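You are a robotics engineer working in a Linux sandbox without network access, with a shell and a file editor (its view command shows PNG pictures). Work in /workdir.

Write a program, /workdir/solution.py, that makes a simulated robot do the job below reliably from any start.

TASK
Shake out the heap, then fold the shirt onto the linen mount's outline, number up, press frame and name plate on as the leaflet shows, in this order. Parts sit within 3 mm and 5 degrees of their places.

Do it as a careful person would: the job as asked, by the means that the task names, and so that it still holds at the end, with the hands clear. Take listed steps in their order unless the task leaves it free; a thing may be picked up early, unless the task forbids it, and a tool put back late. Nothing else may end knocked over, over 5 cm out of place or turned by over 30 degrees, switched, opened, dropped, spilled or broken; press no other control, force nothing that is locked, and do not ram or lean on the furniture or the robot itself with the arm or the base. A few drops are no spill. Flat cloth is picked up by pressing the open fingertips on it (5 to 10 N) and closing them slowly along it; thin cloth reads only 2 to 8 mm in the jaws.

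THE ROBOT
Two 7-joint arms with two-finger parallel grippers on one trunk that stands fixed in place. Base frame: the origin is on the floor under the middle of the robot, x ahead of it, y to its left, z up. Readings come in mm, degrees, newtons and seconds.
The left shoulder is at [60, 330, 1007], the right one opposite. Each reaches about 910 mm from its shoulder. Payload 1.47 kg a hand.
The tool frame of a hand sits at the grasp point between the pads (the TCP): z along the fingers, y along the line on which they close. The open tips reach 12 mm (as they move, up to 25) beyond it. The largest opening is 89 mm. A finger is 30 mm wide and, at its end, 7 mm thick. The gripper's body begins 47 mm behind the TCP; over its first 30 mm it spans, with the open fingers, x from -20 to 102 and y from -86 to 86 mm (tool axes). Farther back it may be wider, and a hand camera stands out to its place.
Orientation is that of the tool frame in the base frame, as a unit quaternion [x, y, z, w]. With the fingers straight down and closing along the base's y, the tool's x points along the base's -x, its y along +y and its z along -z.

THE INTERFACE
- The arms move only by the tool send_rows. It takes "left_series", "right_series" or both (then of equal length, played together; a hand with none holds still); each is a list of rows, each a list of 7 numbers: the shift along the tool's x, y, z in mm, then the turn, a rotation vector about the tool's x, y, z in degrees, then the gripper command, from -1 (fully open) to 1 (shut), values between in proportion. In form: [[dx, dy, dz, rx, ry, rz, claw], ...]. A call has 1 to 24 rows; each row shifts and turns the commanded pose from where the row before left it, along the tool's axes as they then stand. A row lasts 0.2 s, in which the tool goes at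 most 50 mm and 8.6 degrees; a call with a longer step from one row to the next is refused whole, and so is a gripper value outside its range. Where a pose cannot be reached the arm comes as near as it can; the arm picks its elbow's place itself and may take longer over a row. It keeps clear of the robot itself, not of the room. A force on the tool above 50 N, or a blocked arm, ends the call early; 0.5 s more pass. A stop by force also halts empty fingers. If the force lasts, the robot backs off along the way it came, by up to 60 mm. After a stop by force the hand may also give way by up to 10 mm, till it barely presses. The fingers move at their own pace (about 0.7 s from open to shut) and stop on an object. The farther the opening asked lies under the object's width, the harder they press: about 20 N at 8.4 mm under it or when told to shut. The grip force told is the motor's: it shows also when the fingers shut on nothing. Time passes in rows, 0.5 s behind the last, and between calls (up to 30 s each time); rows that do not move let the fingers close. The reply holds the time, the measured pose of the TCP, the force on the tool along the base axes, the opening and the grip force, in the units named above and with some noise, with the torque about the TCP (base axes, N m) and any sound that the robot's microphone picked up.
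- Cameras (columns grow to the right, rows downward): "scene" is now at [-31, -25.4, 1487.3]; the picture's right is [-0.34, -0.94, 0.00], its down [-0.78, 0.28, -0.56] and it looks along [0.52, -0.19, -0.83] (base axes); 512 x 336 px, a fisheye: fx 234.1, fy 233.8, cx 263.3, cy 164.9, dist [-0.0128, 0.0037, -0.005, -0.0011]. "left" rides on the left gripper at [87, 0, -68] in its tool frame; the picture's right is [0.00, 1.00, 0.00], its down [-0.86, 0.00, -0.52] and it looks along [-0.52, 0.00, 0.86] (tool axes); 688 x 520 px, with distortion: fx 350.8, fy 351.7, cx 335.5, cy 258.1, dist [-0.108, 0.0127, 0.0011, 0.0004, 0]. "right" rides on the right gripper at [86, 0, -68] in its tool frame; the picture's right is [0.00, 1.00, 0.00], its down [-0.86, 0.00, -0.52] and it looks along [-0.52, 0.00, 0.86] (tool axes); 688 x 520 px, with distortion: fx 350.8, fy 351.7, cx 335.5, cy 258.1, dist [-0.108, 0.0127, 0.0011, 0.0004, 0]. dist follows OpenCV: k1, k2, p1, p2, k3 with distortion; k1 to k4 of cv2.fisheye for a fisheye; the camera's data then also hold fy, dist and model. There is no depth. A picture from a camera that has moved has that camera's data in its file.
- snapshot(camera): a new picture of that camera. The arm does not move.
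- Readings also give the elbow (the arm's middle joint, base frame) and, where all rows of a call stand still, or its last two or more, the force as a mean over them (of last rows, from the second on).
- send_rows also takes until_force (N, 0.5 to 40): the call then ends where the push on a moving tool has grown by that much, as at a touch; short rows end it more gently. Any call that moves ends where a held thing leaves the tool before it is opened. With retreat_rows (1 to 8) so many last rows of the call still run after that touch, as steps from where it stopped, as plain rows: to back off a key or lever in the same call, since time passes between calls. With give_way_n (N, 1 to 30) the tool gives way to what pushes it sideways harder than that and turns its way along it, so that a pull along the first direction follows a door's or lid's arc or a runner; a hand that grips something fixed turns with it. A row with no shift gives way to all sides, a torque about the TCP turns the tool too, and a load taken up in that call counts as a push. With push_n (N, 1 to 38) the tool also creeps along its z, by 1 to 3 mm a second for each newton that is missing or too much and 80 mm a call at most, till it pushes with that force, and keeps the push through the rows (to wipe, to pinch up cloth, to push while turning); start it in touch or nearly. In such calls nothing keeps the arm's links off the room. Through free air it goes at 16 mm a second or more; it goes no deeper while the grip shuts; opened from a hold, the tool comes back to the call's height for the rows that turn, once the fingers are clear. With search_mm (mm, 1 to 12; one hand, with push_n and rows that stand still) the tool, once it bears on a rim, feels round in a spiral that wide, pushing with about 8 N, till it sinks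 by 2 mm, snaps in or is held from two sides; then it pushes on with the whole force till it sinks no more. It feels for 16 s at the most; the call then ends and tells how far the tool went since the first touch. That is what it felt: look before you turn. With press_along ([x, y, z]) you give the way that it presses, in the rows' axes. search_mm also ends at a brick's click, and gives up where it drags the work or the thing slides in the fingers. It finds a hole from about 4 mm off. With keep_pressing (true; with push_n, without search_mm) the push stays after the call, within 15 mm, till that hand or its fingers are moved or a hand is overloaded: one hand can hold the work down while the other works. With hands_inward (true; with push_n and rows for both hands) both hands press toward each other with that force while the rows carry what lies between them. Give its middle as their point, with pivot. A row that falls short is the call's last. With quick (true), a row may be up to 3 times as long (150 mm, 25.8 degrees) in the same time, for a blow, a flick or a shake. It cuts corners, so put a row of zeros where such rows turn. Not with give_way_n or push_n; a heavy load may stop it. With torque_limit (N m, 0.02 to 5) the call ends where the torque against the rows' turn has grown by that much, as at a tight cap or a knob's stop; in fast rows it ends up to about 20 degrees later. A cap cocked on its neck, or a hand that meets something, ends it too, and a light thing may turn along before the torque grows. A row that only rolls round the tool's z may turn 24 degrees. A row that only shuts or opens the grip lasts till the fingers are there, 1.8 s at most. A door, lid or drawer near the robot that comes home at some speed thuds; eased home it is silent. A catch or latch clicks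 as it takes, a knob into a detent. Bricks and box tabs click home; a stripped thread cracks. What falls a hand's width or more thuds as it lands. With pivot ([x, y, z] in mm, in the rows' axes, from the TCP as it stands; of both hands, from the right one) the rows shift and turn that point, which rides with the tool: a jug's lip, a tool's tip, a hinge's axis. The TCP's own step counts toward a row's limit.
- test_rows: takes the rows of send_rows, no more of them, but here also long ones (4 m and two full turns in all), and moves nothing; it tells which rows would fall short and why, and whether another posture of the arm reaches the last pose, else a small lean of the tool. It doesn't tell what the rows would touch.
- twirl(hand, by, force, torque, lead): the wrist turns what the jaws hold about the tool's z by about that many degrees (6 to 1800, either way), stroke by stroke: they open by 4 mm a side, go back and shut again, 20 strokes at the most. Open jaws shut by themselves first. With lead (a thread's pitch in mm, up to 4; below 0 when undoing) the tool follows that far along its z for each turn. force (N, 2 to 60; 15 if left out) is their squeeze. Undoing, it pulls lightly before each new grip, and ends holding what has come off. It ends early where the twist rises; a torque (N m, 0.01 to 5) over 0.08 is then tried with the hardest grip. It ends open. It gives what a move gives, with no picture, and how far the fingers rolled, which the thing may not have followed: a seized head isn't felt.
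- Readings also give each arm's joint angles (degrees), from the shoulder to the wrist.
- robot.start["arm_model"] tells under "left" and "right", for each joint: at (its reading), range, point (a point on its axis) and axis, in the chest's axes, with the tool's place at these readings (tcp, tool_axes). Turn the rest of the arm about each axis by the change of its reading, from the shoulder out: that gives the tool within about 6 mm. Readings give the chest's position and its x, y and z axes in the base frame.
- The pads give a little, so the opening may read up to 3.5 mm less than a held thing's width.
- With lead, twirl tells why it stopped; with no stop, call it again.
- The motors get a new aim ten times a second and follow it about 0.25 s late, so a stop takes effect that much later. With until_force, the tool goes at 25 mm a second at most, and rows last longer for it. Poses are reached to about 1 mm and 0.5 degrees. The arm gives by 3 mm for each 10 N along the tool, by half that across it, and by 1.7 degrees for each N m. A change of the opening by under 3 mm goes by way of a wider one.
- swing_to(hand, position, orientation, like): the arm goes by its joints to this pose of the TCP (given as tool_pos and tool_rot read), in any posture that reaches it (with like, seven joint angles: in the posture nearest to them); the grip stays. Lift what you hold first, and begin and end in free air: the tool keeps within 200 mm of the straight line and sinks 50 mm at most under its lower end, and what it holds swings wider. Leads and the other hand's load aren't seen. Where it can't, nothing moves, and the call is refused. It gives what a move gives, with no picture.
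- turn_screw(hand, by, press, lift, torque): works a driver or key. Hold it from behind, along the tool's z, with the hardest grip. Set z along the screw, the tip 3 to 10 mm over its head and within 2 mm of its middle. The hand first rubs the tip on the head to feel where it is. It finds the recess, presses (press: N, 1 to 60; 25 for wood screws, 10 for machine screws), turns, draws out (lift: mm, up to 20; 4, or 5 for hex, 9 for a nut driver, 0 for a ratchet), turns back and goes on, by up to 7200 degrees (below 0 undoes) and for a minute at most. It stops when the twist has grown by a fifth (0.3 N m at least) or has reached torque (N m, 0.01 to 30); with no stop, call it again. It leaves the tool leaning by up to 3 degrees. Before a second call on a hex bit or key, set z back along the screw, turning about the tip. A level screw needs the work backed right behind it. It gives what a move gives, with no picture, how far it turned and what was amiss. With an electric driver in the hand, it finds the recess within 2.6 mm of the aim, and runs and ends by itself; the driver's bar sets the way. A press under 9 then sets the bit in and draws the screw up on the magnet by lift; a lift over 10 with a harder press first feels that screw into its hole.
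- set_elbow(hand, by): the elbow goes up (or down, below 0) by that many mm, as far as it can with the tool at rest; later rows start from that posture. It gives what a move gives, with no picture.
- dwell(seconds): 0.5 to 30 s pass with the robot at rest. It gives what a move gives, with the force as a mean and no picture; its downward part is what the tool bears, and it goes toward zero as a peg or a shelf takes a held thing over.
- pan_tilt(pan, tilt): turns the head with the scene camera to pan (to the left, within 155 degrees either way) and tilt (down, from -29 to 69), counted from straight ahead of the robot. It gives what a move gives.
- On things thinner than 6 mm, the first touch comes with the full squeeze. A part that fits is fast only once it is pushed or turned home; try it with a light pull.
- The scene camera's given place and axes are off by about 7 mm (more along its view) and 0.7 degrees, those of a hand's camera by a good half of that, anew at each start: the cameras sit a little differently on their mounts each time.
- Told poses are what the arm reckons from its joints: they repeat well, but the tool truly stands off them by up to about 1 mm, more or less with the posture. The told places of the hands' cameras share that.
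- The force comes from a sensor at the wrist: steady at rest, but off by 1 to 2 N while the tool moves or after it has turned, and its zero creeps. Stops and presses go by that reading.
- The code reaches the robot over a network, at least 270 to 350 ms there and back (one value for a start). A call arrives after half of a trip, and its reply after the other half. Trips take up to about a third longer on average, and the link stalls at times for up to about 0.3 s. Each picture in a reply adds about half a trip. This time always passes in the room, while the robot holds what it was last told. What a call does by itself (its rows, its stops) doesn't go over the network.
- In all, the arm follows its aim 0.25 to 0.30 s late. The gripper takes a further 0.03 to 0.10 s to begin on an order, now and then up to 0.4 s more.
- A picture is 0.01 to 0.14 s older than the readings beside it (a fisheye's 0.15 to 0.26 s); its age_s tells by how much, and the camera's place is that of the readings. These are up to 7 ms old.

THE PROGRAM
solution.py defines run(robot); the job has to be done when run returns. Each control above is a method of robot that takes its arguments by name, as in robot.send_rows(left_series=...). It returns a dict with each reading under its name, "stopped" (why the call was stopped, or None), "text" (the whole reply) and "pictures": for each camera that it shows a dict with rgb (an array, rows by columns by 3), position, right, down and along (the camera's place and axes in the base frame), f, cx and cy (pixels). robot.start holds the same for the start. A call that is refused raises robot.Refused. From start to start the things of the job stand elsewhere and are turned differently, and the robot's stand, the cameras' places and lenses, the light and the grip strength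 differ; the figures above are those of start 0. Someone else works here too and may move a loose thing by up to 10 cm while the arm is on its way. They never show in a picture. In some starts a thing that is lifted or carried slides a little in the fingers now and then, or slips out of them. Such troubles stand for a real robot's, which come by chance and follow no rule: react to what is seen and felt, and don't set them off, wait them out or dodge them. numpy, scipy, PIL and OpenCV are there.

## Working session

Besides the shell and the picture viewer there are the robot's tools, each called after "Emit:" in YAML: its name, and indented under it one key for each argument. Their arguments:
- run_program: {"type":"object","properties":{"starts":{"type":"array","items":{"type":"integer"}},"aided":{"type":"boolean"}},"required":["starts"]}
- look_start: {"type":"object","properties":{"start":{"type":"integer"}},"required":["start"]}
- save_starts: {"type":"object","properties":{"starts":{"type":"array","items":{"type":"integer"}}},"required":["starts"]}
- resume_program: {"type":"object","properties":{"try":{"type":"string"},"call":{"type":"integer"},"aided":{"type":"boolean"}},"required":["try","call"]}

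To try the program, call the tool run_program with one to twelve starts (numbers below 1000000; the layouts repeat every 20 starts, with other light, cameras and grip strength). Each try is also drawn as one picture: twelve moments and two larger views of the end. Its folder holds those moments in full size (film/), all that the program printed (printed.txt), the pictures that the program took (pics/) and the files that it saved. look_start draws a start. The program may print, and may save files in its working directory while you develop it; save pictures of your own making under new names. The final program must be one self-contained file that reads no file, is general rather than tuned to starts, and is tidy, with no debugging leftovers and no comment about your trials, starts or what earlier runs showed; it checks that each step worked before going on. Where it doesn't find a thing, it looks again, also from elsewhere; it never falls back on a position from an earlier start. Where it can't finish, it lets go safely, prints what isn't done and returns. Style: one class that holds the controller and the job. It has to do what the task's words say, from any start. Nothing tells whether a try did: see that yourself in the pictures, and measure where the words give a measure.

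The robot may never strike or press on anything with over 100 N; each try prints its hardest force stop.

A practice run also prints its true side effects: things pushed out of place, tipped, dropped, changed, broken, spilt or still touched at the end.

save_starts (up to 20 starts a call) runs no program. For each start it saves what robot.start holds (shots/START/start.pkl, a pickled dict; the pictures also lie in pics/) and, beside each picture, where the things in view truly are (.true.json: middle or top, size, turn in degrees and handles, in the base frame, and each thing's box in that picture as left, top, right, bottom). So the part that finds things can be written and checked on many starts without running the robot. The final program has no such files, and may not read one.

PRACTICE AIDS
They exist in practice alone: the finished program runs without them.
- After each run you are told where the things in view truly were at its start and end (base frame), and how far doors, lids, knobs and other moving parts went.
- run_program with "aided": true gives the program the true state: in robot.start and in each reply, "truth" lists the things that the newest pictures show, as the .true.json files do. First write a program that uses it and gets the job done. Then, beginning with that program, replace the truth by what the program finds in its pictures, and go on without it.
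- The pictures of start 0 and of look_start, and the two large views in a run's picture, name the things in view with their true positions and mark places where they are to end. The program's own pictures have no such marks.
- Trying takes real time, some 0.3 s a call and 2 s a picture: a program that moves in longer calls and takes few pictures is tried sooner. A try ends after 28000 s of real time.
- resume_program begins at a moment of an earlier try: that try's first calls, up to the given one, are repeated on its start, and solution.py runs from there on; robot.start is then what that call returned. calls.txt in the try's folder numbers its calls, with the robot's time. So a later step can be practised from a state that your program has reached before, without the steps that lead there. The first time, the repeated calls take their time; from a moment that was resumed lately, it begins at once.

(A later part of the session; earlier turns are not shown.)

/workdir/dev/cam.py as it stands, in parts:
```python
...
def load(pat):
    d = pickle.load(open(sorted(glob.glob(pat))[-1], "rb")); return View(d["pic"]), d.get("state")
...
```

```bash
cd /workdir; cat dev/kin.py; cat dev/lg.py; cat dev/sub.py; cat dev/mock.py
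```

```text
import numpy as np, pickle
from scipy.spatial.transform import Rotation as Rot
class Kin:
    def __init__(self, start, h):
        m = start["arm_model"][h]
        self.c = np.array(start["chest position"]); A = np.array(start["chest axes"]).T
        self.at = np.array(m["at"]); self.rng = np.array(m["range"])
        self.pt = np.array(m["point"]) @ A.T + self.c; self.ax = np.array(m["axis"]) @ A.T
        self.ax /= np.linalg.norm(self.ax, axis=1)[:, None]
        self.tcp = A @ m["tcp"] + self.c; self.R = A @ np.array(m["tool_axes"]).T
    def fk(self, q, full=False):
        Rs = Rot.from_rotvec(self.ax * np.radians(q - self.at)[:, None]).as_matrix()
        R, t = np.eye(3), np.zeros(3); P, A = [], []
        for i in range(7):
            P.append(R @ self.pt[i] + t); A.append(R @ self.ax[i])
            t = t + R @ (self.pt[i] - Rs[i] @ self.pt[i]); R = R @ Rs[i]
        p, Q = R @ self.tcp + t, R @ self.R
        return (p, Q, np.array(P), np.array(A)) if full else (p, Q)
    def ik(self, p, Q, q0, iters=60, rest=None):
        q = np.array(q0, float)
        for k in range(iters):
            a, B, P, A = self.fk(q, True)
            e = np.r_[(p - a) / 300, Rot.from_matrix(Q @ B.T).as_rotvec()]
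            if np.abs(e).max() < 1e-3 and k > 3: break
            J = np.vstack([np.cross(A, a - P).T / 300, A.T])
            Ji = J.T @ np.linalg.inv(J @ J.T + 2e-3 * np.eye(6))
            dq = Ji @ e
            if rest is not None and k < iters - 15:
                dq += (np.eye(7) - Ji @ J) @ np.radians(rest - q) * 0.1
            dq *= min(1, 0.3 / max(np.abs(dq).max(), 1e-9))
            q = np.clip(q + np.degrees(dq), self.rng[:, 0] + 1, self.rng[:, 1] - 1)
        a, B = self.fk(q)
        return q, np.linalg.norm(p - a), np.degrees(Rot.from_matrix(Q @ B.T).magnitude())
"""usage: lg.py run start from-regex [n] : compact log"""
import sys,re
L=open(f'/workdir/runs/{sys.argv[1]}_start{sys.argv[2]}/log.txt').read().split('\n')
i=next(k for k,l in enumerate(L) if re.search(sys.argv[3],l))
out=[]
for l in L[i:]:
    l=re.sub(r' +',' ',l); l=re.sub(r'\.0\b','',l); l=l.replace(', ',',')
    l=l.replace('; the commanded pose is now the measured one','').replace("the force on the tool changed by as much as was asked; the commanded pose now lies on the row's line,as far along as the tool got",'TOUCH')
    l=re.sub(r" \{'top_z.*",'',l); l=re.sub(r' real=\d+','',l).replace('send_rows ','').replace('{quick:True}','q').replace(' {} ',' ')
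    if 'pic ' in l: l=' '.join(l.split()[:2])
    if re.match(r' [lr] \[',l): out[-1]+=' |'+l
    else: out.append(l)
print('\n'.join(out[:int(sys.argv[4]) if len(sys.argv)>4 else 60]))
def sub(f,a,b,count=1):
    f=f if '/' in f else __import__('glob').glob('/workdir/src/'+f+'_*.py')[0]
    s=open(f).read(); assert s.count(a)>=1,a; assert count!=1 or s.count(a)==1,('many',a); open(f,'w').write(s.replace(a,b))
"""Crude stand-in for the robot: catches coding and sign errors. usage: mock.py start [init]"""
import sys, os, json, pickle, time, numpy as np, cv2
from scipy.spatial.transform import Rotation as Rot
from scipy.sparse import csr_matrix
from scipy.sparse.csgraph import dijkstra
sys.path.insert(0, '/workdir'); sys.path.insert(0, '/workdir/dev')
import solution as S
from kin import Kin
H = S.HANDS
POLY = np.array([(0,-152),(255,-152),(245,-205),(325,-240),(385,-160),(405,-70),(392,0),(405,70),(385,160),(325,240),(245,205),(255,152),(0,152)], np.float32)
class Sheet:
    def __init__(s, pose):
        from scipy.spatial import Delaunay
        pts = [a + (b - a) * t for a, b in zip(POLY, np.roll(POLY, -1, 0)) for t in np.arange(0, 1, 1 / max(1, round(np.linalg.norm(b - a) / 24)))]
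        pts += [(u, v) for i, u in enumerate(np.arange(20, 400, 21)) for v in np.arange(-240 + 12 * (i % 2), 241, 24) if cv2.pointPolygonTest(POLY, (float(u), float(v)), True) > 12]
        s.uv = np.array(pts, float); T = Delaunay(s.uv).simplices
        s.T = np.array([t for t in T if cv2.pointPolygonTest(POLY, tuple(map(float, s.uv[t].mean(0))), True) > 1])
        E = {tuple(sorted((t[i], t[(i + 1) % 3]))) for t in s.T for i in range(3)}; s.E = np.array(list(E))
        s.L = np.linalg.norm(s.uv[s.E[:, 0]] - s.uv[s.E[:, 1]], axis=1); n = len(s.uv)
        s.D = np.linalg.norm(s.uv[:, None] - s.uv[None], axis=2)
        B = np.argwhere(np.triu((s.D > 35) & (s.D < 50))); s.E = np.vstack([s.E, B]); s.w = np.r_[np.ones(len(s.L)), np.full(len(B), 0.012)]
        s.L = s.D[s.E[:, 0], s.E[:, 1]]; m = len(s.E)
        s.A = csr_matrix((np.r_[np.ones(m), -np.ones(m)], (np.r_[s.E[:, 0], s.E[:, 1]], np.r_[np.arange(m), np.arange(m)])), (n, m))
        s.p = S.at(S.placed(np.array(pose), s.uv), 742.); s.v = np.zeros_like(s.p); s.held = {}; s.awake = 0; s.face = 1; s.layer = np.zeros(n)
        s.marks = [np.linalg.norm(s.uv - q, axis=1).argmin() for q in ((0,-152),(0,152),(325,-240),(325,240),(392,0))]
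    def step(s, tips, ground, dt=0.01):
        old = s.p.copy(); s.v *= 0.95; s.v[:, 2] -= 9810 * dt; s.p = s.p + s.v * dt; g = np.minimum(ground(old[:, :2]) + 2, old[:, 2] + 1)
        for it in range(10):
            d = s.p[s.E[:, 1]] - s.p[s.E[:, 0]]; l = np.linalg.norm(d, axis=1) + 1e-9
            s.p += 0.28 * (s.A @ (d * (s.w * (1 - s.L / l))[:, None]))
            for h, (idx, off) in s.held.items():
                for i, o in zip(idx, off):
                    if i == idx[0]:
                        r = s.p - tips[h]; l = np.linalg.norm(r, axis=1) + 1e-9; s.p -= r * (np.maximum(l - s.D[i] - 10, 0) / l)[:, None]
                s.p[idx] = tips[h] + off
            on = s.p[:, 2] < g; s.p[on, 2] = g[on]
        slip = s.p[on, :2] - old[on, :2]; l = np.linalg.norm(slip, axis=1, keepdims=True) + 1e-9
        s.p[on, :2] -= slip * np.minimum(1, 0.9 / l)
        s.v = (s.p - old) / dt; up = s.p[:, 2] > g + 8; s.clock = getattr(s, 'clock', 0) + dt; s.layer[up] = s.clock
class Robot:
    class Refused(Exception): pass
    def __init__(s, sid, init):
        s.start = pickle.load(open(f'/workdir/shots/{sid%20}/start.pkl', 'rb')); T = {t['name']: t for t in json.load(open(f'/workdir/shots/{sid%20}/pics/000_scene.true.json'))['things']}
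        s.mount = np.array([*T['linen mount']['centre'][:2], 0.]); f = T['glazed box frame']; s.frame = np.array([*f['centre'][:2], f['yaw'] + 90])
        s.pose = {h: (np.array(s.start[h + '_tool_pos']), Rot.from_quat(s.start[h + '_tool_rot']).as_matrix()) for h in H}; s.gap = dict.fromkeys(H, 89.); s.t = 0
        s.scene = pickle.load(open('/workdir/runs/005_start0/p004_start_s.pkl', 'rb'))['pic']; s.kin = {h: Kin(s.start, h) for h in H}; s.q = {h: np.array([10, -20, 0, 110, 0, 90, 95.]) for h in H}
        y = s.mount[1] - 350; s.cloth = c = Sheet({'flat': (690, y, 180), 'up': (300, y, 0), 'down': (300, y, 0), 'heap': (250, y, 10)}[init])
        if init in ('flat', 'down'): c.face = -1
        if init == 'heap':
            c.p[:, 2] += 200; c.held = {'left': ([150], np.zeros((1, 3)))}
            for k in range(300): c.step({'left': np.array([400, y, 1200 - 1.4 * k])}, s.ground)
            c.held = {}
            for k in range(50): c.step({}, s.ground)
    def ground(s, xy):
        return 740 + np.where(S.beyond(s.frame, S.FRAME.size, xy) < 0, 83, 18 * (S.beyond(s.mount, S.PAD, xy) < 0) + 9 * (S.beyond(s.mount, S.MOUNT.size, xy) < 0))
    def tips(s): return {h: p + 24.5 * R[:, 2] for h, (p, R) in s.pose.items()}
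    def truth(s):
        m = s.cloth.p[s.cloth.marks].round().tolist(); return [dict(name='blue team shirt', own_corners=m[:4], neck=m[4])]
    def reply(s, stopped=None, text=''):
        r = dict(stopped=stopped, text='clock: 0' + text, clock=round(s.t, 1), truth=s.truth())
        for h in H:
            r.update({h + '_tool_pos': s.pose[h][0].tolist(), h + '_tool_rot': Rot.from_matrix(s.pose[h][1]).as_quat().tolist(), h + '_force': [0, 0, 0], h + '_finger_force': 20 * (s.gap[h] < 1), h + '_ft_torque': [0, 0, 0],
                      h + '_finger_gap': 5. if h in s.cloth.held else s.gap[h], h + '_joint angles': s.q[h].tolist(), h + '_elbow': [0, 0, 0]})
        return r
    def swing_to(s, hand, position, orientation, like=None):
        s.pose[hand] = np.array(position), Rot.from_quat(orientation).as_matrix(); return s.reply()
    def pan_tilt(s, pan, tilt): return s.reply()
    def dwell(s, seconds): return s.reply()
    def settle(s, before, n=20):
        c = s.cloth; after = s.tips(); s.t += n * 0.01
        if c.held: c.awake = 6
        if c.awake:
            c.awake -= 1
            for k in range(n): c.step({h: before[h] + (after[h] - before[h]) * (k + 1) / n for h in H}, s.ground)
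    def send_rows(s, left_series=None, right_series=None, quick=False, until_force=None, push_n=None, **kw):
        ser = {h: v for h, v in (('left', left_series), ('right', right_series)) if v}; json.dumps([ser, kw]); text = ''; c = s.cloth
        A = np.array(list(ser.values())); k = 3 if quick else 1
        assert A.shape[1] <= 24 and np.linalg.norm(A[..., :3], axis=-1).max() <= 50 * k and np.linalg.norm(A[..., 3:6], axis=-1).max() <= 8.6 * k and not (quick and push_n), A
        if push_n:
            for h in ser:
                p, R = s.pose[h]; t = s.tips()[h]; s.pose[h] = p + R[:, 2] * (t[2] - s.ground(t[:2]) - 3) / -R[2, 2], R
        stopped = None
        for i in range(A.shape[1]):
            before = s.tips()
            for h, rows in ser.items():
                p, R = s.pose[h]; r = np.array(rows[i]); s.pose[h] = p, R = p + R @ r[:3], R @ Rot.from_rotvec(r[3:6], degrees=True).as_matrix(); gap = (1 - r[6]) * 44.5; t = s.tips()[h]
                if gap < 1 and s.gap[h] >= 1:
                    d = np.linalg.norm(c.p - t, axis=1); idx = np.argsort(d)[:(d < 24).sum()]
                    if len(idx): c.held[h] = (idx, (c.p[idx] - t) * 0.6)
                if gap > 10: c.held.pop(h, None)
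                s.gap[h] = gap
                s.q[h], e, a = s.kin[h].ik(p, R, s.q[h], iters=19, rest=np.array([10, -20, 0, 110, 0, 90, 0.]))
                if e > 4 or a > 2: text += f'\nWARN {h} row {i} ik {e:.0f} {a:.0f}'
                span = np.linalg.norm(p - 250 * R[:, 2] - S.SHOULDER[h])
                if not 225 < span < 722: text += f'\nWARN {h} row {i} span {span:.0f}'
                body = np.vstack([p + S.BODY @ R.T, t]); 
                if (body[:, 2] < s.ground(body[:, :2]) - 1).any(): text += f'\nWARN {h} row {i} hits'
            chains = [np.array([p + R @ q for q in ((0, 0, -60), (60, 0, -75), (0, 45, -65), (0, -45, -65), (0, 0, -150), (0, 0, -250))]) for p, R in s.pose.values()]
            d = np.linalg.norm(chains[0][:, None] - chains[1][None], axis=2).min()
            if d < 100: text += f'\nWARN row {i} hands {d:.0f}'
            s.settle(before)
            if until_force:
                t = s.tips()
                if len(c.held) == 2 and np.linalg.norm(t['left'] - t['right']) > c.D[c.held['left'][0][0], c.held['right'][0][0]] + 10 or any(t[h][2] < s.ground(t[h][:2]) + 1 for h in ser):
                    stopped = 'the force on the tool changed by as much as was asked'; break
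        for k in range(4): s.settle(s.tips())
        if 'WARN' in text: print(round(s.t), text.replace('\n', '|')[:200])
        return s.reply(stopped, text)
    def snapshot(s, camera):
        if camera == 'scene': pic = dict(s.scene)
        else:
            p, R = s.pose[camera]; pic = dict(s.start['pictures'][camera], position=p + R @ S.CAMERA, right=R[:, 1], down=R @ [-0.857, 0, -0.515], along=R @ [-0.515, 0, 0.857])
        v = dict(pic, place=np.array(pic['position']), axes=np.array([pic['right'], pic['down'], pic['along']])); im = np.zeros_like(pic['rgb']); im[:] = (120, 140, 120)
        def fill(P, col):
            if ((P - v['place']) @ v['axes'][2] > 30).all():
                q = S.project(v, P)
                if np.ptp(q, axis=0).max() < 900: cv2.fillPoly(im, [np.clip(q * 16, -1e6, 1e6).astype(np.int32)], col, cv2.LINE_AA, 4)
        def rect(pose, size, z, col):
            C = np.array([(1, 1), (1, -1), (-1, -1), (-1, 1)]) * size / 2
            fill(S.at(S.placed(pose, [a + (b - a) * t for a, b in zip(C, np.roll(C, -1, 0)) for t in np.arange(0, 1, .1)]), z), col)
        rect(s.mount, S.PAD, 758., (200, 150, 95)); rect(s.mount, S.MOUNT.size, 767., (190, 170, 135)); rect(s.mount, np.add((226,186), 1), 767., (120, 105, 85)); rect(s.mount, np.add((226,186), -3), 767., (190, 170, 135))
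        for z in np.linspace(751, 823, 12): rect(s.frame, S.FRAME.size, z, (52, 42, 44))
        rect(s.frame, np.add(S.FRAME.size, -50), 812., (150, 115, 75))
        c = s.cloth; P = c.p[c.T]; mid = P.mean(1); n = np.cross(P[:, 1] - P[:, 0], P[:, 2] - P[:, 0]); n /= np.linalg.norm(n, axis=1, keepdims=True) + 1e-9; uv = c.uv[c.T].mean(1)
        front = ((v['place'] - mid) * n).sum(1) * c.face > 0; low = mid[:, 2] < s.ground(mid[:, :2]) + 8
        for k in np.argsort(np.where(low, c.layer[c.T].mean(1) - 1e5, -np.linalg.norm(mid - v['place'], axis=1))):
            white = front[k] and 260 < uv[k, 0] < 330 and abs(uv[k, 1]) < 25
            fill(P[k], (220, 220, 220) if white else tuple(np.array((70, 95, 145.)) * (0.75 + 0.2 * abs(n[k, 2]) + 0.12 * front[k])))
        s.t += 0.4
        return dict(pictures={camera: dict(pic, rgb=im)}, truth=s.truth(), clock=s.t)
if __name__ == '__main__':
    sid = int(sys.argv[1]); d = f'/tmp/mock/m_start{sid}'; os.system(f'rm -rf {d}; mkdir -p {d}'); os.chdir(d)
    S.run(Robot(sid, sys.argv[2]))
```

View /workdir/start0/pics/000_scene.png

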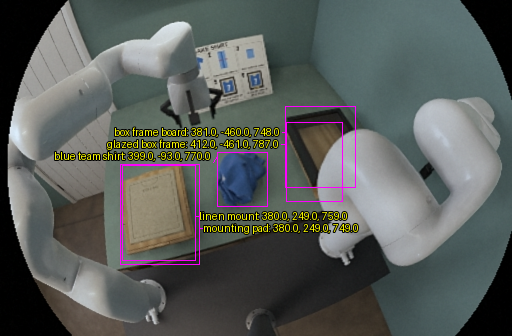

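```bash
cd /workdir; python3 dev/lg.py 013 0 '> fit_plate' 70 | cut -c1-260; python3 - <<'E'
import pickle,json
s=pickle.load(open('shots/0/start.pkl','rb'))
print(s['arm_model']['right']['range']); print(s['arm_model']['left']['range'])
for i in range(20):
    T={t['name']:t for t in json.load(open(f'shots/{i}/pics/000_scene.true.json'))['things']}
    print(i,T['linen mount']['centre'],T['glazed box frame']['centre'],T['glazed box frame']['yaw'], T.get('name plate',{}).get('centre'))
E
```

```text
 > fit_plate() 
 > find_plate() 
 #111 8 q t=331.7 | l [399,354,1120] h90 l0 r0 e[-0.7,0.9,0.4] F[-0.1,0.2,0] g88.3/0 q[-26,-27,16,116,7,90,78] el[-12,278,1291] | r [300,-437,959] h-164 l-18 r0 e[0.3,-0.2,-0.6] F[-0.5,-0.4,0.3] g89/0 q[-19,-28,3,143,-9,80,150] el[-25,-299,1290]
pic p112_find_plate_r
 true glazed box frame [380,250,796] 0 0 [760,832]
 true name plate [238,-453,757] -2 0 [751,763]
 true box frame board [381,-460,748] -2 0 [740,757]
 true linen mount [380,250,759] 0 0 [752,767]
 < find_plate = 751
 > pick_plate(right,751) 
 #113 21 q t=338.7 | l [400,352,1120] h90 l0 r0 e[0.3,-0.5,0.2] F[0.2,0.2,0.1] g88.3/0 q[-26,-27,17,116,7,90,79] el[-11,278,1291] | r [239,-452,840] h90 l-30 r0 e[-0.2,1,0.2] F[0.2,-0.2,0.1] g43.5/0 q[28,-96,-80,153,-54,98,-84] el[-174,-512,982]
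 > see_plate(right,763,25) 
pic p114_see_plate_r
 true glazed box frame [380,250,796] 0 0 [760,832]
 true name plate [238,-453,757] -2 0 [751,763]
 true box frame board [381,-460,748] -2 0 [740,757]
 true linen mount [380,250,759] 0 0 [752,767]
 < see_plate = [240.9,-453.6,-2.2]
 #115 4 t=341.4 | r [240,-454,800] h88 l-30 r0 e[-0.4,0.1,0.1] F[0.1,-0.2,0.1] g35.5/0 q[26,-97,-89,154,-62,95,-85] el[-180,-503,972]
 #116 13 {until_force:2.5} t=344.1 | r [242,-454,780] h88 l-30 r0 e[0.8,-0.9,18.3] F[0.1,-0.1,0.5] g35.2/0 q[25,-97,-93,155,-66,93,-86] el[-182,-500,970]
 TEXT stopped in row 9 (right hand): TOUCH
 #117 7 t=346.7 | r [241,-454,783] h88 l-30 r0 e[-0.5,0.1,-0.6] F[-1.9,-0.4,-0.2] g17.9/20 q[25,-97,-92,155,-65,93,-86] el[-181,-500,970]
 #118 24 t=352.4 | r [293,108,879] h90 l-30 r0 e[0.4,0.8,-2] F[0,-0.4,-0.2] g16/20 q[152,-91,-82,135,-93,68,18] el[342,-424,1012]
 #119 5 t=354.3 | r [294,233,878] h90 l-30 r0 e[1.2,-17,-3.1] F[-0.3,0.1,-0.1] g16/20 q[175,-76,-91,112,-87,55,20] el[348,-301,1078]
 TEXT right hand out of reach,approached as far as the arm can: row 5 (row 5: joint 1 at its end (1 is at the shoulder); short by 17 mm and 0 degrees)
 > seat_plate(right,[242.8,250.2,0.2]) 
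 #120 6 t=355.3 | r [294,233,878] h90 l-30 r0 e[51.4,-17.1,-1.1] F[0.1,-0.1,-0.6] g16/19 q[175,-76,-91,112,-87,55,20] el[348,-301,1078]
 TEXT right hand out of reach,approached as far as the arm can: row 1 (row 1: joint 1 at its end (1 is at the shoulder); short by 22 mm and 0 degrees)
 ! seat_plate: a place was out of reach
 ! fit_plate: a place was out of reach
 > set_down() 
 #121 22 {until_force:5} t=357.6 | r [296,233,854] h90 l-30 r-0 e[1.5,0.2,106.8] F[0.1,0.3,-0.5] g16/20 q[176,-86,-88,113,-96,62,21] el[356,-301,1026]
 TEXT stopped in row 6 (right hand): TOUCH
 > open_up((left,right)) 
 #122 7 t=360.9 | l [400,352,1120] h90 l-0 r-0 e[0.1,0,0] F[0.1,0,0] g44.5/0 q[-26,-27,17,116,7,90,79] el[-11,278,1291] | r [294,233,970] h90 l-30 r0 e[-1.5,-0.2,0.2] F[0.1,0.1,-0.2] g44.8/0 q[175,-71,-81,108,-78,64,18] el[338,-301,1109]
 > park() 
 #123 11 q t=364.7 | l [400,353,1120] h90 l0 r0 e[0.4,-0.1,0.2] F[0.3,0.1,-0.1] g89/0 q[-26,-27,16,116,7,90,78] el[-11,278,1292] | r [403,-445,1120] h-90 l0 r0 e[3.2,1.9,0.3] F[0,-0.1,0] g89/0 q[82,-64,-48,108,-47,116,121] el[66,-580,1168]
 > swing(right) 
 #124 swing_to 0 {hand:right,position:(400,-447.2,1120)} t=368.1
 > fit_plate() 
 > find_plate() 
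 #125 5 q t=370 | l [260,191,1040] h106 l-18 r0 e[-0.1,-0.1,-0] F[0.3,0.1,-0.2] g89/0 q[-20,-52,43,133,16,98,115] el[-122,228,1219] | r [401,-448,1120] h-90 l0 r0 e[0.6,-0.4,0.4] F[-0.2,0.1,-0.3] g89/0 q[3,-23,-16,114,-6,89,78] el[-9,-348,1296]
pic p126_find_plate_l
 true glazed box frame [380,250,796] 0 0 [760,832]
 true name plate [296,234,826] 0 0 [821,832]
 true linen mount [380,250,759] 0 0 [752,767]
 true box frame board [390,-420,748] -12 0 [740,757]
 < find_plate = 832
 > pick_plate(left,832) 
 #127 17 q t=376 | l [296,236,921] h-87 l-30 r0 e[0.5,-0.2,0.3] F[0.1,0.1,-0.3] g44.5/0 q[48,-71,-53,167,-24,60,-58] el[-86,556,1134] | r [400,-446,1119] h-90 l0 r0 e[-0.4,0.8,-0.7] F[0.1,0.1,-0.1] g89/0 q[3,-23,-16,113,-6,89,78] el[-8,-348,1296]
 > see_plate(left,844,25) 
pic p128_see_plate_l
 true glazed box frame [380,250,796] 0 0 [760,832]
 true name plate [296,234,826] 0 0 [821,832]
 true linen mount [380,250,759] 0 0 [752,767]
 true box frame board [390,-420,748] -12 0 [740,757]
 < see_plate = [295,234.9,0.1]
 #129 4 t=379.3 | l [295,234,881] h-90 l-30 r0 e[-0.1,-0.6,0] F[0.2,0.1,-0.4] g35.5/0 q[50,-66,-61,170,-30,54,-63] el[-72,555,1150]
 #130 13 {until_force:2.5} t=382.7 | l [295,235,850] h-90 l-30 r0 e[0.2,0.3,6.9] F[0.1,-0.3,0.8] g35.5/0 q[50,-61,-68,172,-34,47,-66] el[-62,549,1168]
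 TEXT stopped in row 13 (left hand): TOUCH
 #131 7 t=385.4 | l [295,236,853] h-90 l-30 r-0 e[-0.1,0.7,0] F[0,0.1,0] g16/20 q[49,-61,-67,172,-33,48,-66] el[-65,549,1165]
 #132 5 t=387.2 | l [293,250,881] h-90 l-30 r0 e[0,-0.1,0.2] F[0.2,-0.1,-0.2] g16/20 q[46,-67,-62,170,-29,57,-66] el[-87,550,1144]
 > seat_plate(left,[242.8,250.2,0.2]) 
 #133 6 t=389.3 | l [243,250,878] h-90 l-30 r0 e[0.6,-0.3,-0.2] F[0.3,0.1,-0.6] g16/20 q[32,-79,-56,178,-27,67,-68] el[-156,517,1090]
 > see_plate(left,858.5,20) 
pic p134_see_plate_l
 true glazed box frame [380,250,796] 0 0 [760,832]
 true name plate [243,248,852] 0 0 [846,858]
 true linen mount [380,250,759] 0 0 [752,767]
 true box frame board [390,-420,748] -12 0 [740,757]
[[-175.0, 175.0], [-116.0, 118.0], [-175.0, 175.0], [-3.0, 181.0], [-175.0, 175.0], [-95.0, 178.0], [-175.0, 175.0]]
[[-175.0, 175.0], [-116.0, 118.0], [-175.0, 175.0], [-3.0, 181.0], [-175.0, 175.0], [-95.0, 178.0], [-175.0, 175.0]]
0 [380.0, 249.0, 759.0] [412.0, -461.0, 787.0] -92.0 [238.0, -453.0, 757.0]
1 [380.0, 249.0, 759.0] [415.0, -471.0, 787.0] -90.0 [241.0, -470.0, 757.0]
2 [380.0, 249.0, 759.0] [424.0, -459.0, 787.0] -92.0 [250.0, -451.0, 757.0]
3 [380.0, 249.0, 759.0] [411.0, -470.0, 787.0] -85.0 [237.0, -486.0, 757.0]
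4 [380.0, 249.0, 759.0] [416.0, -487.0, 787.0] -93.0 [242.0, -478.0, 757.0]
5 [380.0, 149.0, 759.0] [414.0, -541.0, 787.0] -80.0 [243.0, -570.0, 757.0]
6 [380.0, 149.0, 759.0] [406.0, -532.0, 787.0] -92.0 [232.0, -525.0, 757.0]
7 [380.0, 149.0, 759.0] [416.0, -560.0, 787.0] -92.0 [242.0, -554.0, 757.0]
8 [380.0, 249.0, 759.0] [411.0, -479.0, 787.0] -93.0 [237.0, -471.0, 757.0]
9 [380.0, 249.0, 759.0] [420.0, -423.0, 787.0] -82.0 [248.0, -446.0, 757.0]
10 [380.0, 249.0, 759.0] [419.0, -470.0, 787.0] -88.0 [245.0, -476.0, 757.0]
11 [380.0, 249.0, 759.0] [407.0, -440.0, 787.0] -97.0 [234.0, -419.0, 757.0]
12 [380.0, 249.0, 759.0] [410.0, -483.0, 787.0] -88.0 [236.0, -491.0, 757.0]
13 [380.0, 149.0, 759.0] [414.0, -506.0, 787.0] -85.0 [240.0, -520.0, 757.0]
14 [380.0, 149.0, 759.0] [410.0, -510.0, 787.0] -96.0 [237.0, -493.0, 757.0]
15 [380.0, 249.0, 759.0] [406.0, -470.0, 787.0] -88.0 [232.0, -477.0, 757.0]
16 [380.0, 349.0, 759.0] [421.0, -324.0, 787.0] -97.0 [248.0, -303.0, 757.0]
17 [380.0, 249.0, 759.0] [406.0, -473.0, 787.0] -88.0 [232.0, -478.0, 757.0]
18 [380.0, 249.0, 759.0] [409.0, -459.0, 787.0] -87.0 [235.0, -468.0, 757.0]
19 [380.0, 149.0, 759.0] [407.0, -532.0, 787.0] -96.0 [234.0, -513.0, 757.0]
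```

```bash
cd /workdir; python3 dev/lg.py 013 16 '> fit_frame' 70 | cut -c1-260; ls runs/013_start16 | head -80
```

```text
 > fit_frame() 
 > find_frame() 
 > locate((frame,(291,251),<lambda>,16,0.1),83,([419.2,-323.6,-6.9],(400,-351.1),(400,-176.1),(400,-526.1),(400,-1.1),(400,173.9),(400,348.9))) 
 #67 8 q t=226.4 | l [401,421,1118] h90 l0 r0 e[0.6,-0.1,-1.6] F[-0.3,0,-0.2] g88.7/0 q[-4,-24,-8,115,-3,89,79] el[-10,332,1296] | r [360,-326,1131] h0 l-18 r0 e[2,-2.3,-0.2] F[-0.6,0.4,0.3] g88.7/0 q[51,-56,-24,131,-31,88,36] el[-59,-512,1211]
 TEXT the right forearm leant on something,up to 29 N | stops so far: 1 | stopped in row 8 (right hand): the arm was blocked (forearm on something outside)
 ! locate: stopped in row 8 (right hand): the arm was blocked (forearm on something outside)
 ! find_frame: stopped in row 8 (right hand): the arm was blocked (forearm on something outside)
 ! fit_frame: stopped in row 8 (right hand): the arm was blocked (forearm on something outside)
 > set_down() 
 > open_up((left,right)) 
 #68 4 t=229.3 | l [400,421,1120] h90 l-0 r-0 e[-1,-0.1,1.5] F[-1.1,0.2,-0.1] g45/0 q[-4,-24,-8,115,-3,89,79] el[-11,332,1296] | r [360,-325,1131] h-4 l-17 r0 e[0.2,0.6,-0.1] F[-0.3,0,0.3] g45.3/0 q[51,-56,-24,132,-31,88,36] el[-59,-512,1210]
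 TEXT the right forearm leant on something,up to 16 N | stops so far: 1
 > park() 
 #69 6 q t=232.2 | l [400,421,1120] h90 l0 r0 e[-0.4,-0.6,0.2] F[-0.2,-0.3,-0.4] g88.7/0 q[-4,-24,-8,115,-3,89,79] el[-11,332,1296] | r [400,-380,1120] h-90 l0 r0 e[-0.2,-1.4,-0.4] F[-0.2,0.3,0] g88.7/0 q[31,-29,-28,115,-13,91,96] el[-17,-404,1285]
 TEXT the right forearm leant on something,up to 18 N | stops so far: 1
 > fit_frame() 
 > find_frame() 
 > locate((frame,(291,251),<lambda>,16,0.1),83,([419.2,-323.6,-6.9],(400,-351.1),(400,-176.1),(400,-526.1),(400,-1.1),(400,173.9),(400,348.9))) 
 #70 8 q t=235.2 | l [400,421,1120] h90 l0 r0 e[-0.3,-0.4,0.1] F[-1,-0.1,-0.6] g88.7/0 q[-4,-24,-8,115,-3,89,79] el[-11,332,1296] | r [360,-327,1131] h0 l-18 r0 e[2.2,-3.8,-0.1] F[-0.3,-0.1,0.3] g88.7/0 q[47,-55,-23,132,-28,86,33] el[-70,-499,1215]
 TEXT the right forearm leant on something,up to 34 N | stops so far: 2 | stopped in row 8 (right hand): the arm was blocked (forearm on something outside)
 ! locate: stopped in row 8 (right hand): the arm was blocked (forearm on something outside)
 ! find_frame: stopped in row 8 (right hand): the arm was blocked (forearm on something outside)
 ! fit_frame: stopped in row 8 (right hand): the arm was blocked (forearm on something outside)
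 > set_down() 
 > open_up((left,right)) 
 #71 4 t=237.3 | l [400,421,1120] h90 l-0 r-0 e[0,0,0] F[-0.6,0.1,-0.5] g45/0 q[-4,-24,-8,115,-3,89,79] el[-11,332,1296] | r [360,-327,1131] h-4 l-17 r0 e[0,0,0] F[-0.5,0.3,0.3] g45.3/0 q[47,-55,-23,132,-28,86,33] el[-70,-499,1215]
 TEXT stops so far: 2
 > park() 
 #72 6 q t=239.5 | l [400,421,1120] h90 l0 r0 e[0.2,-0.6,0.3] F[-0.7,0.2,-0.3] g88.7/0 q[-4,-24,-8,114,-3,89,78] el[-10,332,1296] | r [400,-379,1120] h-90 l0 r0 e[0.2,-0,-0.1] F[-0.2,0,0.1] g88.7/0 q[26,-28,-25,116,-11,91,94] el[-17,-392,1288]
 TEXT stops so far: 2
 > fit_frame() 
 > find_frame() 
 > locate((frame,(291,251),<lambda>,16,0.1),83,([419.2,-323.6,-6.9],(400,-351.1),(400,-176.1),(400,-526.1),(400,-1.1),(400,173.9),(400,348.9))) 
 #73 8 q t=242 | l [400,421,1120] h90 l0 r0 e[0.3,-0.4,0.1] F[-0.7,0.3,-0.2] g88.7/0 q[-4,-24,-8,114,-3,89,78] el[-10,332,1296] | r [357,-323,1131] h0 l-18 r0 e[-0.2,0.3,-0] F[-0.2,0,0.2] g88.7/0 q[48,-56,-23,133,-28,85,30] el[-71,-505,1209]
 TEXT stops so far: 2
pic p074_find_frame_r
 true glazed box frame [421,-324,787] -7 0 [751,823]
 true name plate [248,-303,757] -7 0 [751,763]
 true linen mount [380,349,759] 0 0 [752,767]
 true box frame board [390,-321,748] -7 0 [740,757]
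 < locate = ([419.5,-324.1,-6.9],81.7)
 > draw_frame() 
 > grip_rails({right:(0,116.5)}) 
 #75 6 q t=245.8 | l [400,422,1120] h90 l0 r0 e[0,0.2,-0.2] F[-1.3,0.3,-1] g88.7/0 q[-4,-24,-8,115,-4,89,78] el[-11,332,1296] | r [433,-208,858] h-7 l0 r0 e[0,0.8,0.4] F[-0.3,0.2,0.5] g45.3/0 q[63,-7,-45,142,-7,43,30] el[94,-344,1302]
 TEXT stops so far: 2
 #76 12 {until_force:3} t=248.5 | r [433,-207,835] h-7 l0 r0 e[-0.6,1.1,13.8] F[-0.3,-0.1,0.6] g45.3/0 q[63,-3,-45,143,-3,39,27] el[104,-326,1301]
 TEXT stops so far: 2 | stopped in row 10 (right hand): TOUCH
 #77 1 t=249.6 | r [434,-208,835] h-7 l0 r0 e[0.4,0,-0.4] F[-0.2,0,0.3] g45.3/0 q[63,-3,-45,143,-3,39,27] el[104,-326,1301]
 TEXT stops so far: 2
 #78 6 t=252.1 | r [434,-209,837] h-7 l0 r0 e[0.4,-0.6,1.4] F[1.7,-0.2,2.8] g18/28 q[63,-3,-45,143,-4,39,28] el[103,-328,1302]
 TEXT stops so far: 2
 < grip_rails = {right:835.5}
 #79 24 t=258.5 | r [471,104,841] h-7 l0 r0 e[-0.4,-1,-0.2] F[-0.8,0.1,-3.1] g18.3/27 q[69,35,-27,94,19,56,42] el[157,-147,1221]
 TEXT stops so far: 2
 #80 9 {until_force:5} t=260.8 | r [471,103,828] h-7 l0 r0 e[-0.4,-1.2,11.8] F[-0.3,0.9,-2] g18/28 q[68,36,-27,94,19,54,42] el[160,-143,1216]
 TEXT stops so far: 2 | stopped in row 7 (right hand): TOUCH
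 > open_up({right:(0,116.5)}) 
 > find_frame() 
 > locate((frame,(291,251),<lambda>,16,0.1),72,([457.1,-11.1,-6.9],(400,-1.1),(400,-176.1),(400,173.9),(400,-351.1),(400,348.9),(400,-526.1))) 
 #81 16 q t=266 | l [393,-11,1118] h0 l-18 r0 e[-2.3,0.4,-2.6] F[-1.2,0,-0.3] g88.7/0 q[24,-11,25,107,-10,71,51] el[43,313,1304] | r [401,-381,1115] h-90 l0 r0 e[1.1,-2.5,-4.7] F[0.1,0,0.1] g88.7/0 q[48,-36,-38,116,-20,93,104] el[-8,-453,1269]
 TEXT stops so far: 2
pic p082_find_frame_l
 true glazed box frame [457,-13,776] -7 0 [740,812]
 true name plate [248,-303,757] -7 0 [751,763]
 true box frame board [390,-321,748] -7 0 [740,757]
 < locate = ([457,-13.4,-7.4],73.7)
 > grip_rails({left:[-60,116.5],right:[60,-116.5]}) 
 #83 9 q t=270.7 | l [412,110,849] h-7 l0 r0 e[-1,0,-0] F[-1.4,0,0] g45/0 q[20,0,12,138,0,42,24] el[106,302,1300] | r [500,-138,847] h-7 l0 r0 e[-1.5,-1.4,-1.8] F[-0.1,0,0.4] g45/0 q[74,18,-52,123,19,47,17] el[134,-224,1275]
 TEXT stops so far: 2
 #84 12 {until_force:3} t=272.8 | l [412,110,836] h-7 l0 r0 e[-0.4,-0.3,22.3] F[-0.4,0.3,0.2] g44.3/0 q[20,2,12,138,0,40,25] el[115,299,1298]
calls.txt
film
film.png
log.txt
p005_calibrate_l.pkl
p005_calibrate_l.png
p007_calibrate_l.pkl
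p007_calibrate_l.png
p009_calibrate_l.pkl
p009_calibrate_l.png
p011_calibrate_l.pkl
p011_calibrate_l.png
p013_calibrate_l.pkl
p013_calibrate_l.png
p015_calibrate_r.pkl
p015_calibrate_r.png
p017_calibrate_r.pkl
p017_calibrate_r.png
p019_calibrate_r.pkl
p019_calibrate_r.png
p021_calibrate_r.pkl
p021_calibrate_r.png
p061__l.pkl
p061__l.png
p074_find_frame_r.pkl
p074_find_frame_r.png
p082_find_frame_l.pkl
p082_find_frame_l.png
p093_find_frame_l.pkl
p093_find_frame_l.png
p095_find_frame_l.pkl
p095_find_frame_l.png
pics
printed.txt
solution.py
```

```bash
cd /workdir; grep -h -B2 "leant\|blocked" runs/013_start*/log.txt | grep -v "^--" | grep "^ *r \[\|leant" | cut -c1-220 | head -60; grep -c "leant" runs/01[23]_start*/log.txt; python3 - <<'E'
import re,glob,numpy as np
for f in sorted(glob.glob('/workdir/runs/01[23]_start*/log.txt')):
    E=[list(map(int,m.split(','))) for l in open(f) if re.match(r' +r \[',l) for m in re.findall(r'el\[(.*?)\]',l)]
    if E:
        E=np.array(E); print(f[14:26],E.min(0), E[E[:,1].argmin()])
E
```

```text
         r [360, -326, 1131] h0 l-18 r0 e[2.0, -2.3, -0.2] F[-0.6, 0.4, 0.3] g88.7/0 q[51, -56, -24, 131, -31, 88, 36] el[-59, -512, 1211]
         TEXT the right forearm leant on something, up to 29 N | stops so far: 1 | stopped in row 8 (right hand): the arm was blocked (forearm on something outside); the commanded pose is now the measured one
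         r [360, -325, 1131] h-4 l-17 r0 e[0.2, 0.6, -0.1] F[-0.3, 0.0, 0.3] g45.3/0 q[51, -56, -24, 132, -31, 88, 36] el[-59, -512, 1210]
         TEXT the right forearm leant on something, up to 16 N | stops so far: 1
         r [400, -380, 1120] h-90 l0 r0 e[-0.2, -1.4, -0.4] F[-0.2, 0.3, 0.0] g88.7/0 q[31, -29, -28, 115, -13, 91, 96] el[-17, -404, 1285]
         TEXT the right forearm leant on something, up to 18 N | stops so far: 1
         r [360, -327, 1131] h0 l-18 r0 e[2.2, -3.8, -0.1] F[-0.3, -0.1, 0.3] g88.7/0 q[47, -55, -23, 132, -28, 86, 33] el[-70, -499, 1215]
         TEXT the right forearm leant on something, up to 34 N | stops so far: 2 | stopped in row 8 (right hand): the arm was blocked (forearm on something outside); the commanded pose is now the measured one
         r [396, -378, 1106] h-90 l0 r0 e[-4.1, 0.8, -13.5] F[-0.1, -0.2, 0.0] g88.7/0 q[61, -45, -44, 117, -29, 97, 113] el[4, -504, 1242]
         TEXT the right forearm leant on something, up to 35 N | stops so far: 3 | stopped in row 16 (right hand): the arm was blocked; the commanded pose is now the measured one
         r [396, -378, 1107] h-90 l1 r-0 e[-0.2, -0.5, 0.3] F[0.1, 0.1, 0.2] g45.3/0 q[61, -45, -43, 117, -29, 97, 113] el[4, -503, 1242]
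         TEXT the right forearm leant on something, up to 9 N | stops so far: 3
runs/012_start0/log.txt:0
runs/012_start1/log.txt:0
runs/012_start11/log.txt:0
runs/012_start13/log.txt:0
runs/012_start16/log.txt:1
runs/012_start19/log.txt:0
runs/012_start2/log.txt:0
runs/012_start5/log.txt:0
runs/012_start6/log.txt:0
runs/012_start7/log.txt:0
runs/012_start8/log.txt:0
runs/012_start9/log.txt:0
runs/013_start0/log.txt:0
runs/013_start1/log.txt:0
runs/013_start11/log.txt:0
runs/013_start13/log.txt:0
runs/013_start16/log.txt:6
runs/013_start19/log.txt:0
runs/013_start2/log.txt:0
runs/013_start36/log.txt:0
runs/013_start5/log.txt:0
runs/013_start6/log.txt:0
runs/013_start7/log.txt:0
runs/013_start9/log.txt:0
012_start0/l [-147 -534 1168] [ -25 -534 1206]
012_start1/l [-140 -531 1154] [ -18 -531 1212]
012_start11/ [-146 -530 1187] [ -26 -530 1210]
012_start13/ [-137 -532 1170] [ -17 -532 1211]
012_start16/ [-126 -483 1222] [ -77 -483 1222]
012_start19/ [-135 -534 1196] [  -8 -534 1213]
012_start2/l [-133 -527 1202] [ -15 -527 1217]
012_start5/l [-128 -533 1171] [  -4 -533 1216]
012_start6/l [-140 -536 1170] [ -14 -536 1209]
012_start7/l [-121 -534 1163] [   9 -534 1218]
012_start8/l [-142 -533 1180] [ -22 -533 1209]
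012_start9/l [-142 -530 1150] [ -25 -530 1211]
013_start0/l [-182 -587  970] [  74 -587 1157]
013_start1/l [-177 -582  971] [  59 -582 1166]
013_start11/ [-201 -581  981] [  70 -581 1167]
013_start13/ [-159 -592  972] [  72 -592 1148]
013_start16/ [-121 -512 1142] [ -59 -512 1211]
013_start19/ [-183 -591  972] [  65 -591 1150]
013_start2/l [-178 -581  980] [  63 -581 1166]
013_start36/ [-120 -428 1151] [-120 -428 1223]
013_start5/l [-136 -582 1010] [  58 -582 1166]
013_start6/l [-175 -589  976] [  66 -589 1154]
013_start7/l [-165 -571  979] [-113 -571 1034]
013_start9/l [-158 -577  971] [  70 -577 1172]
```

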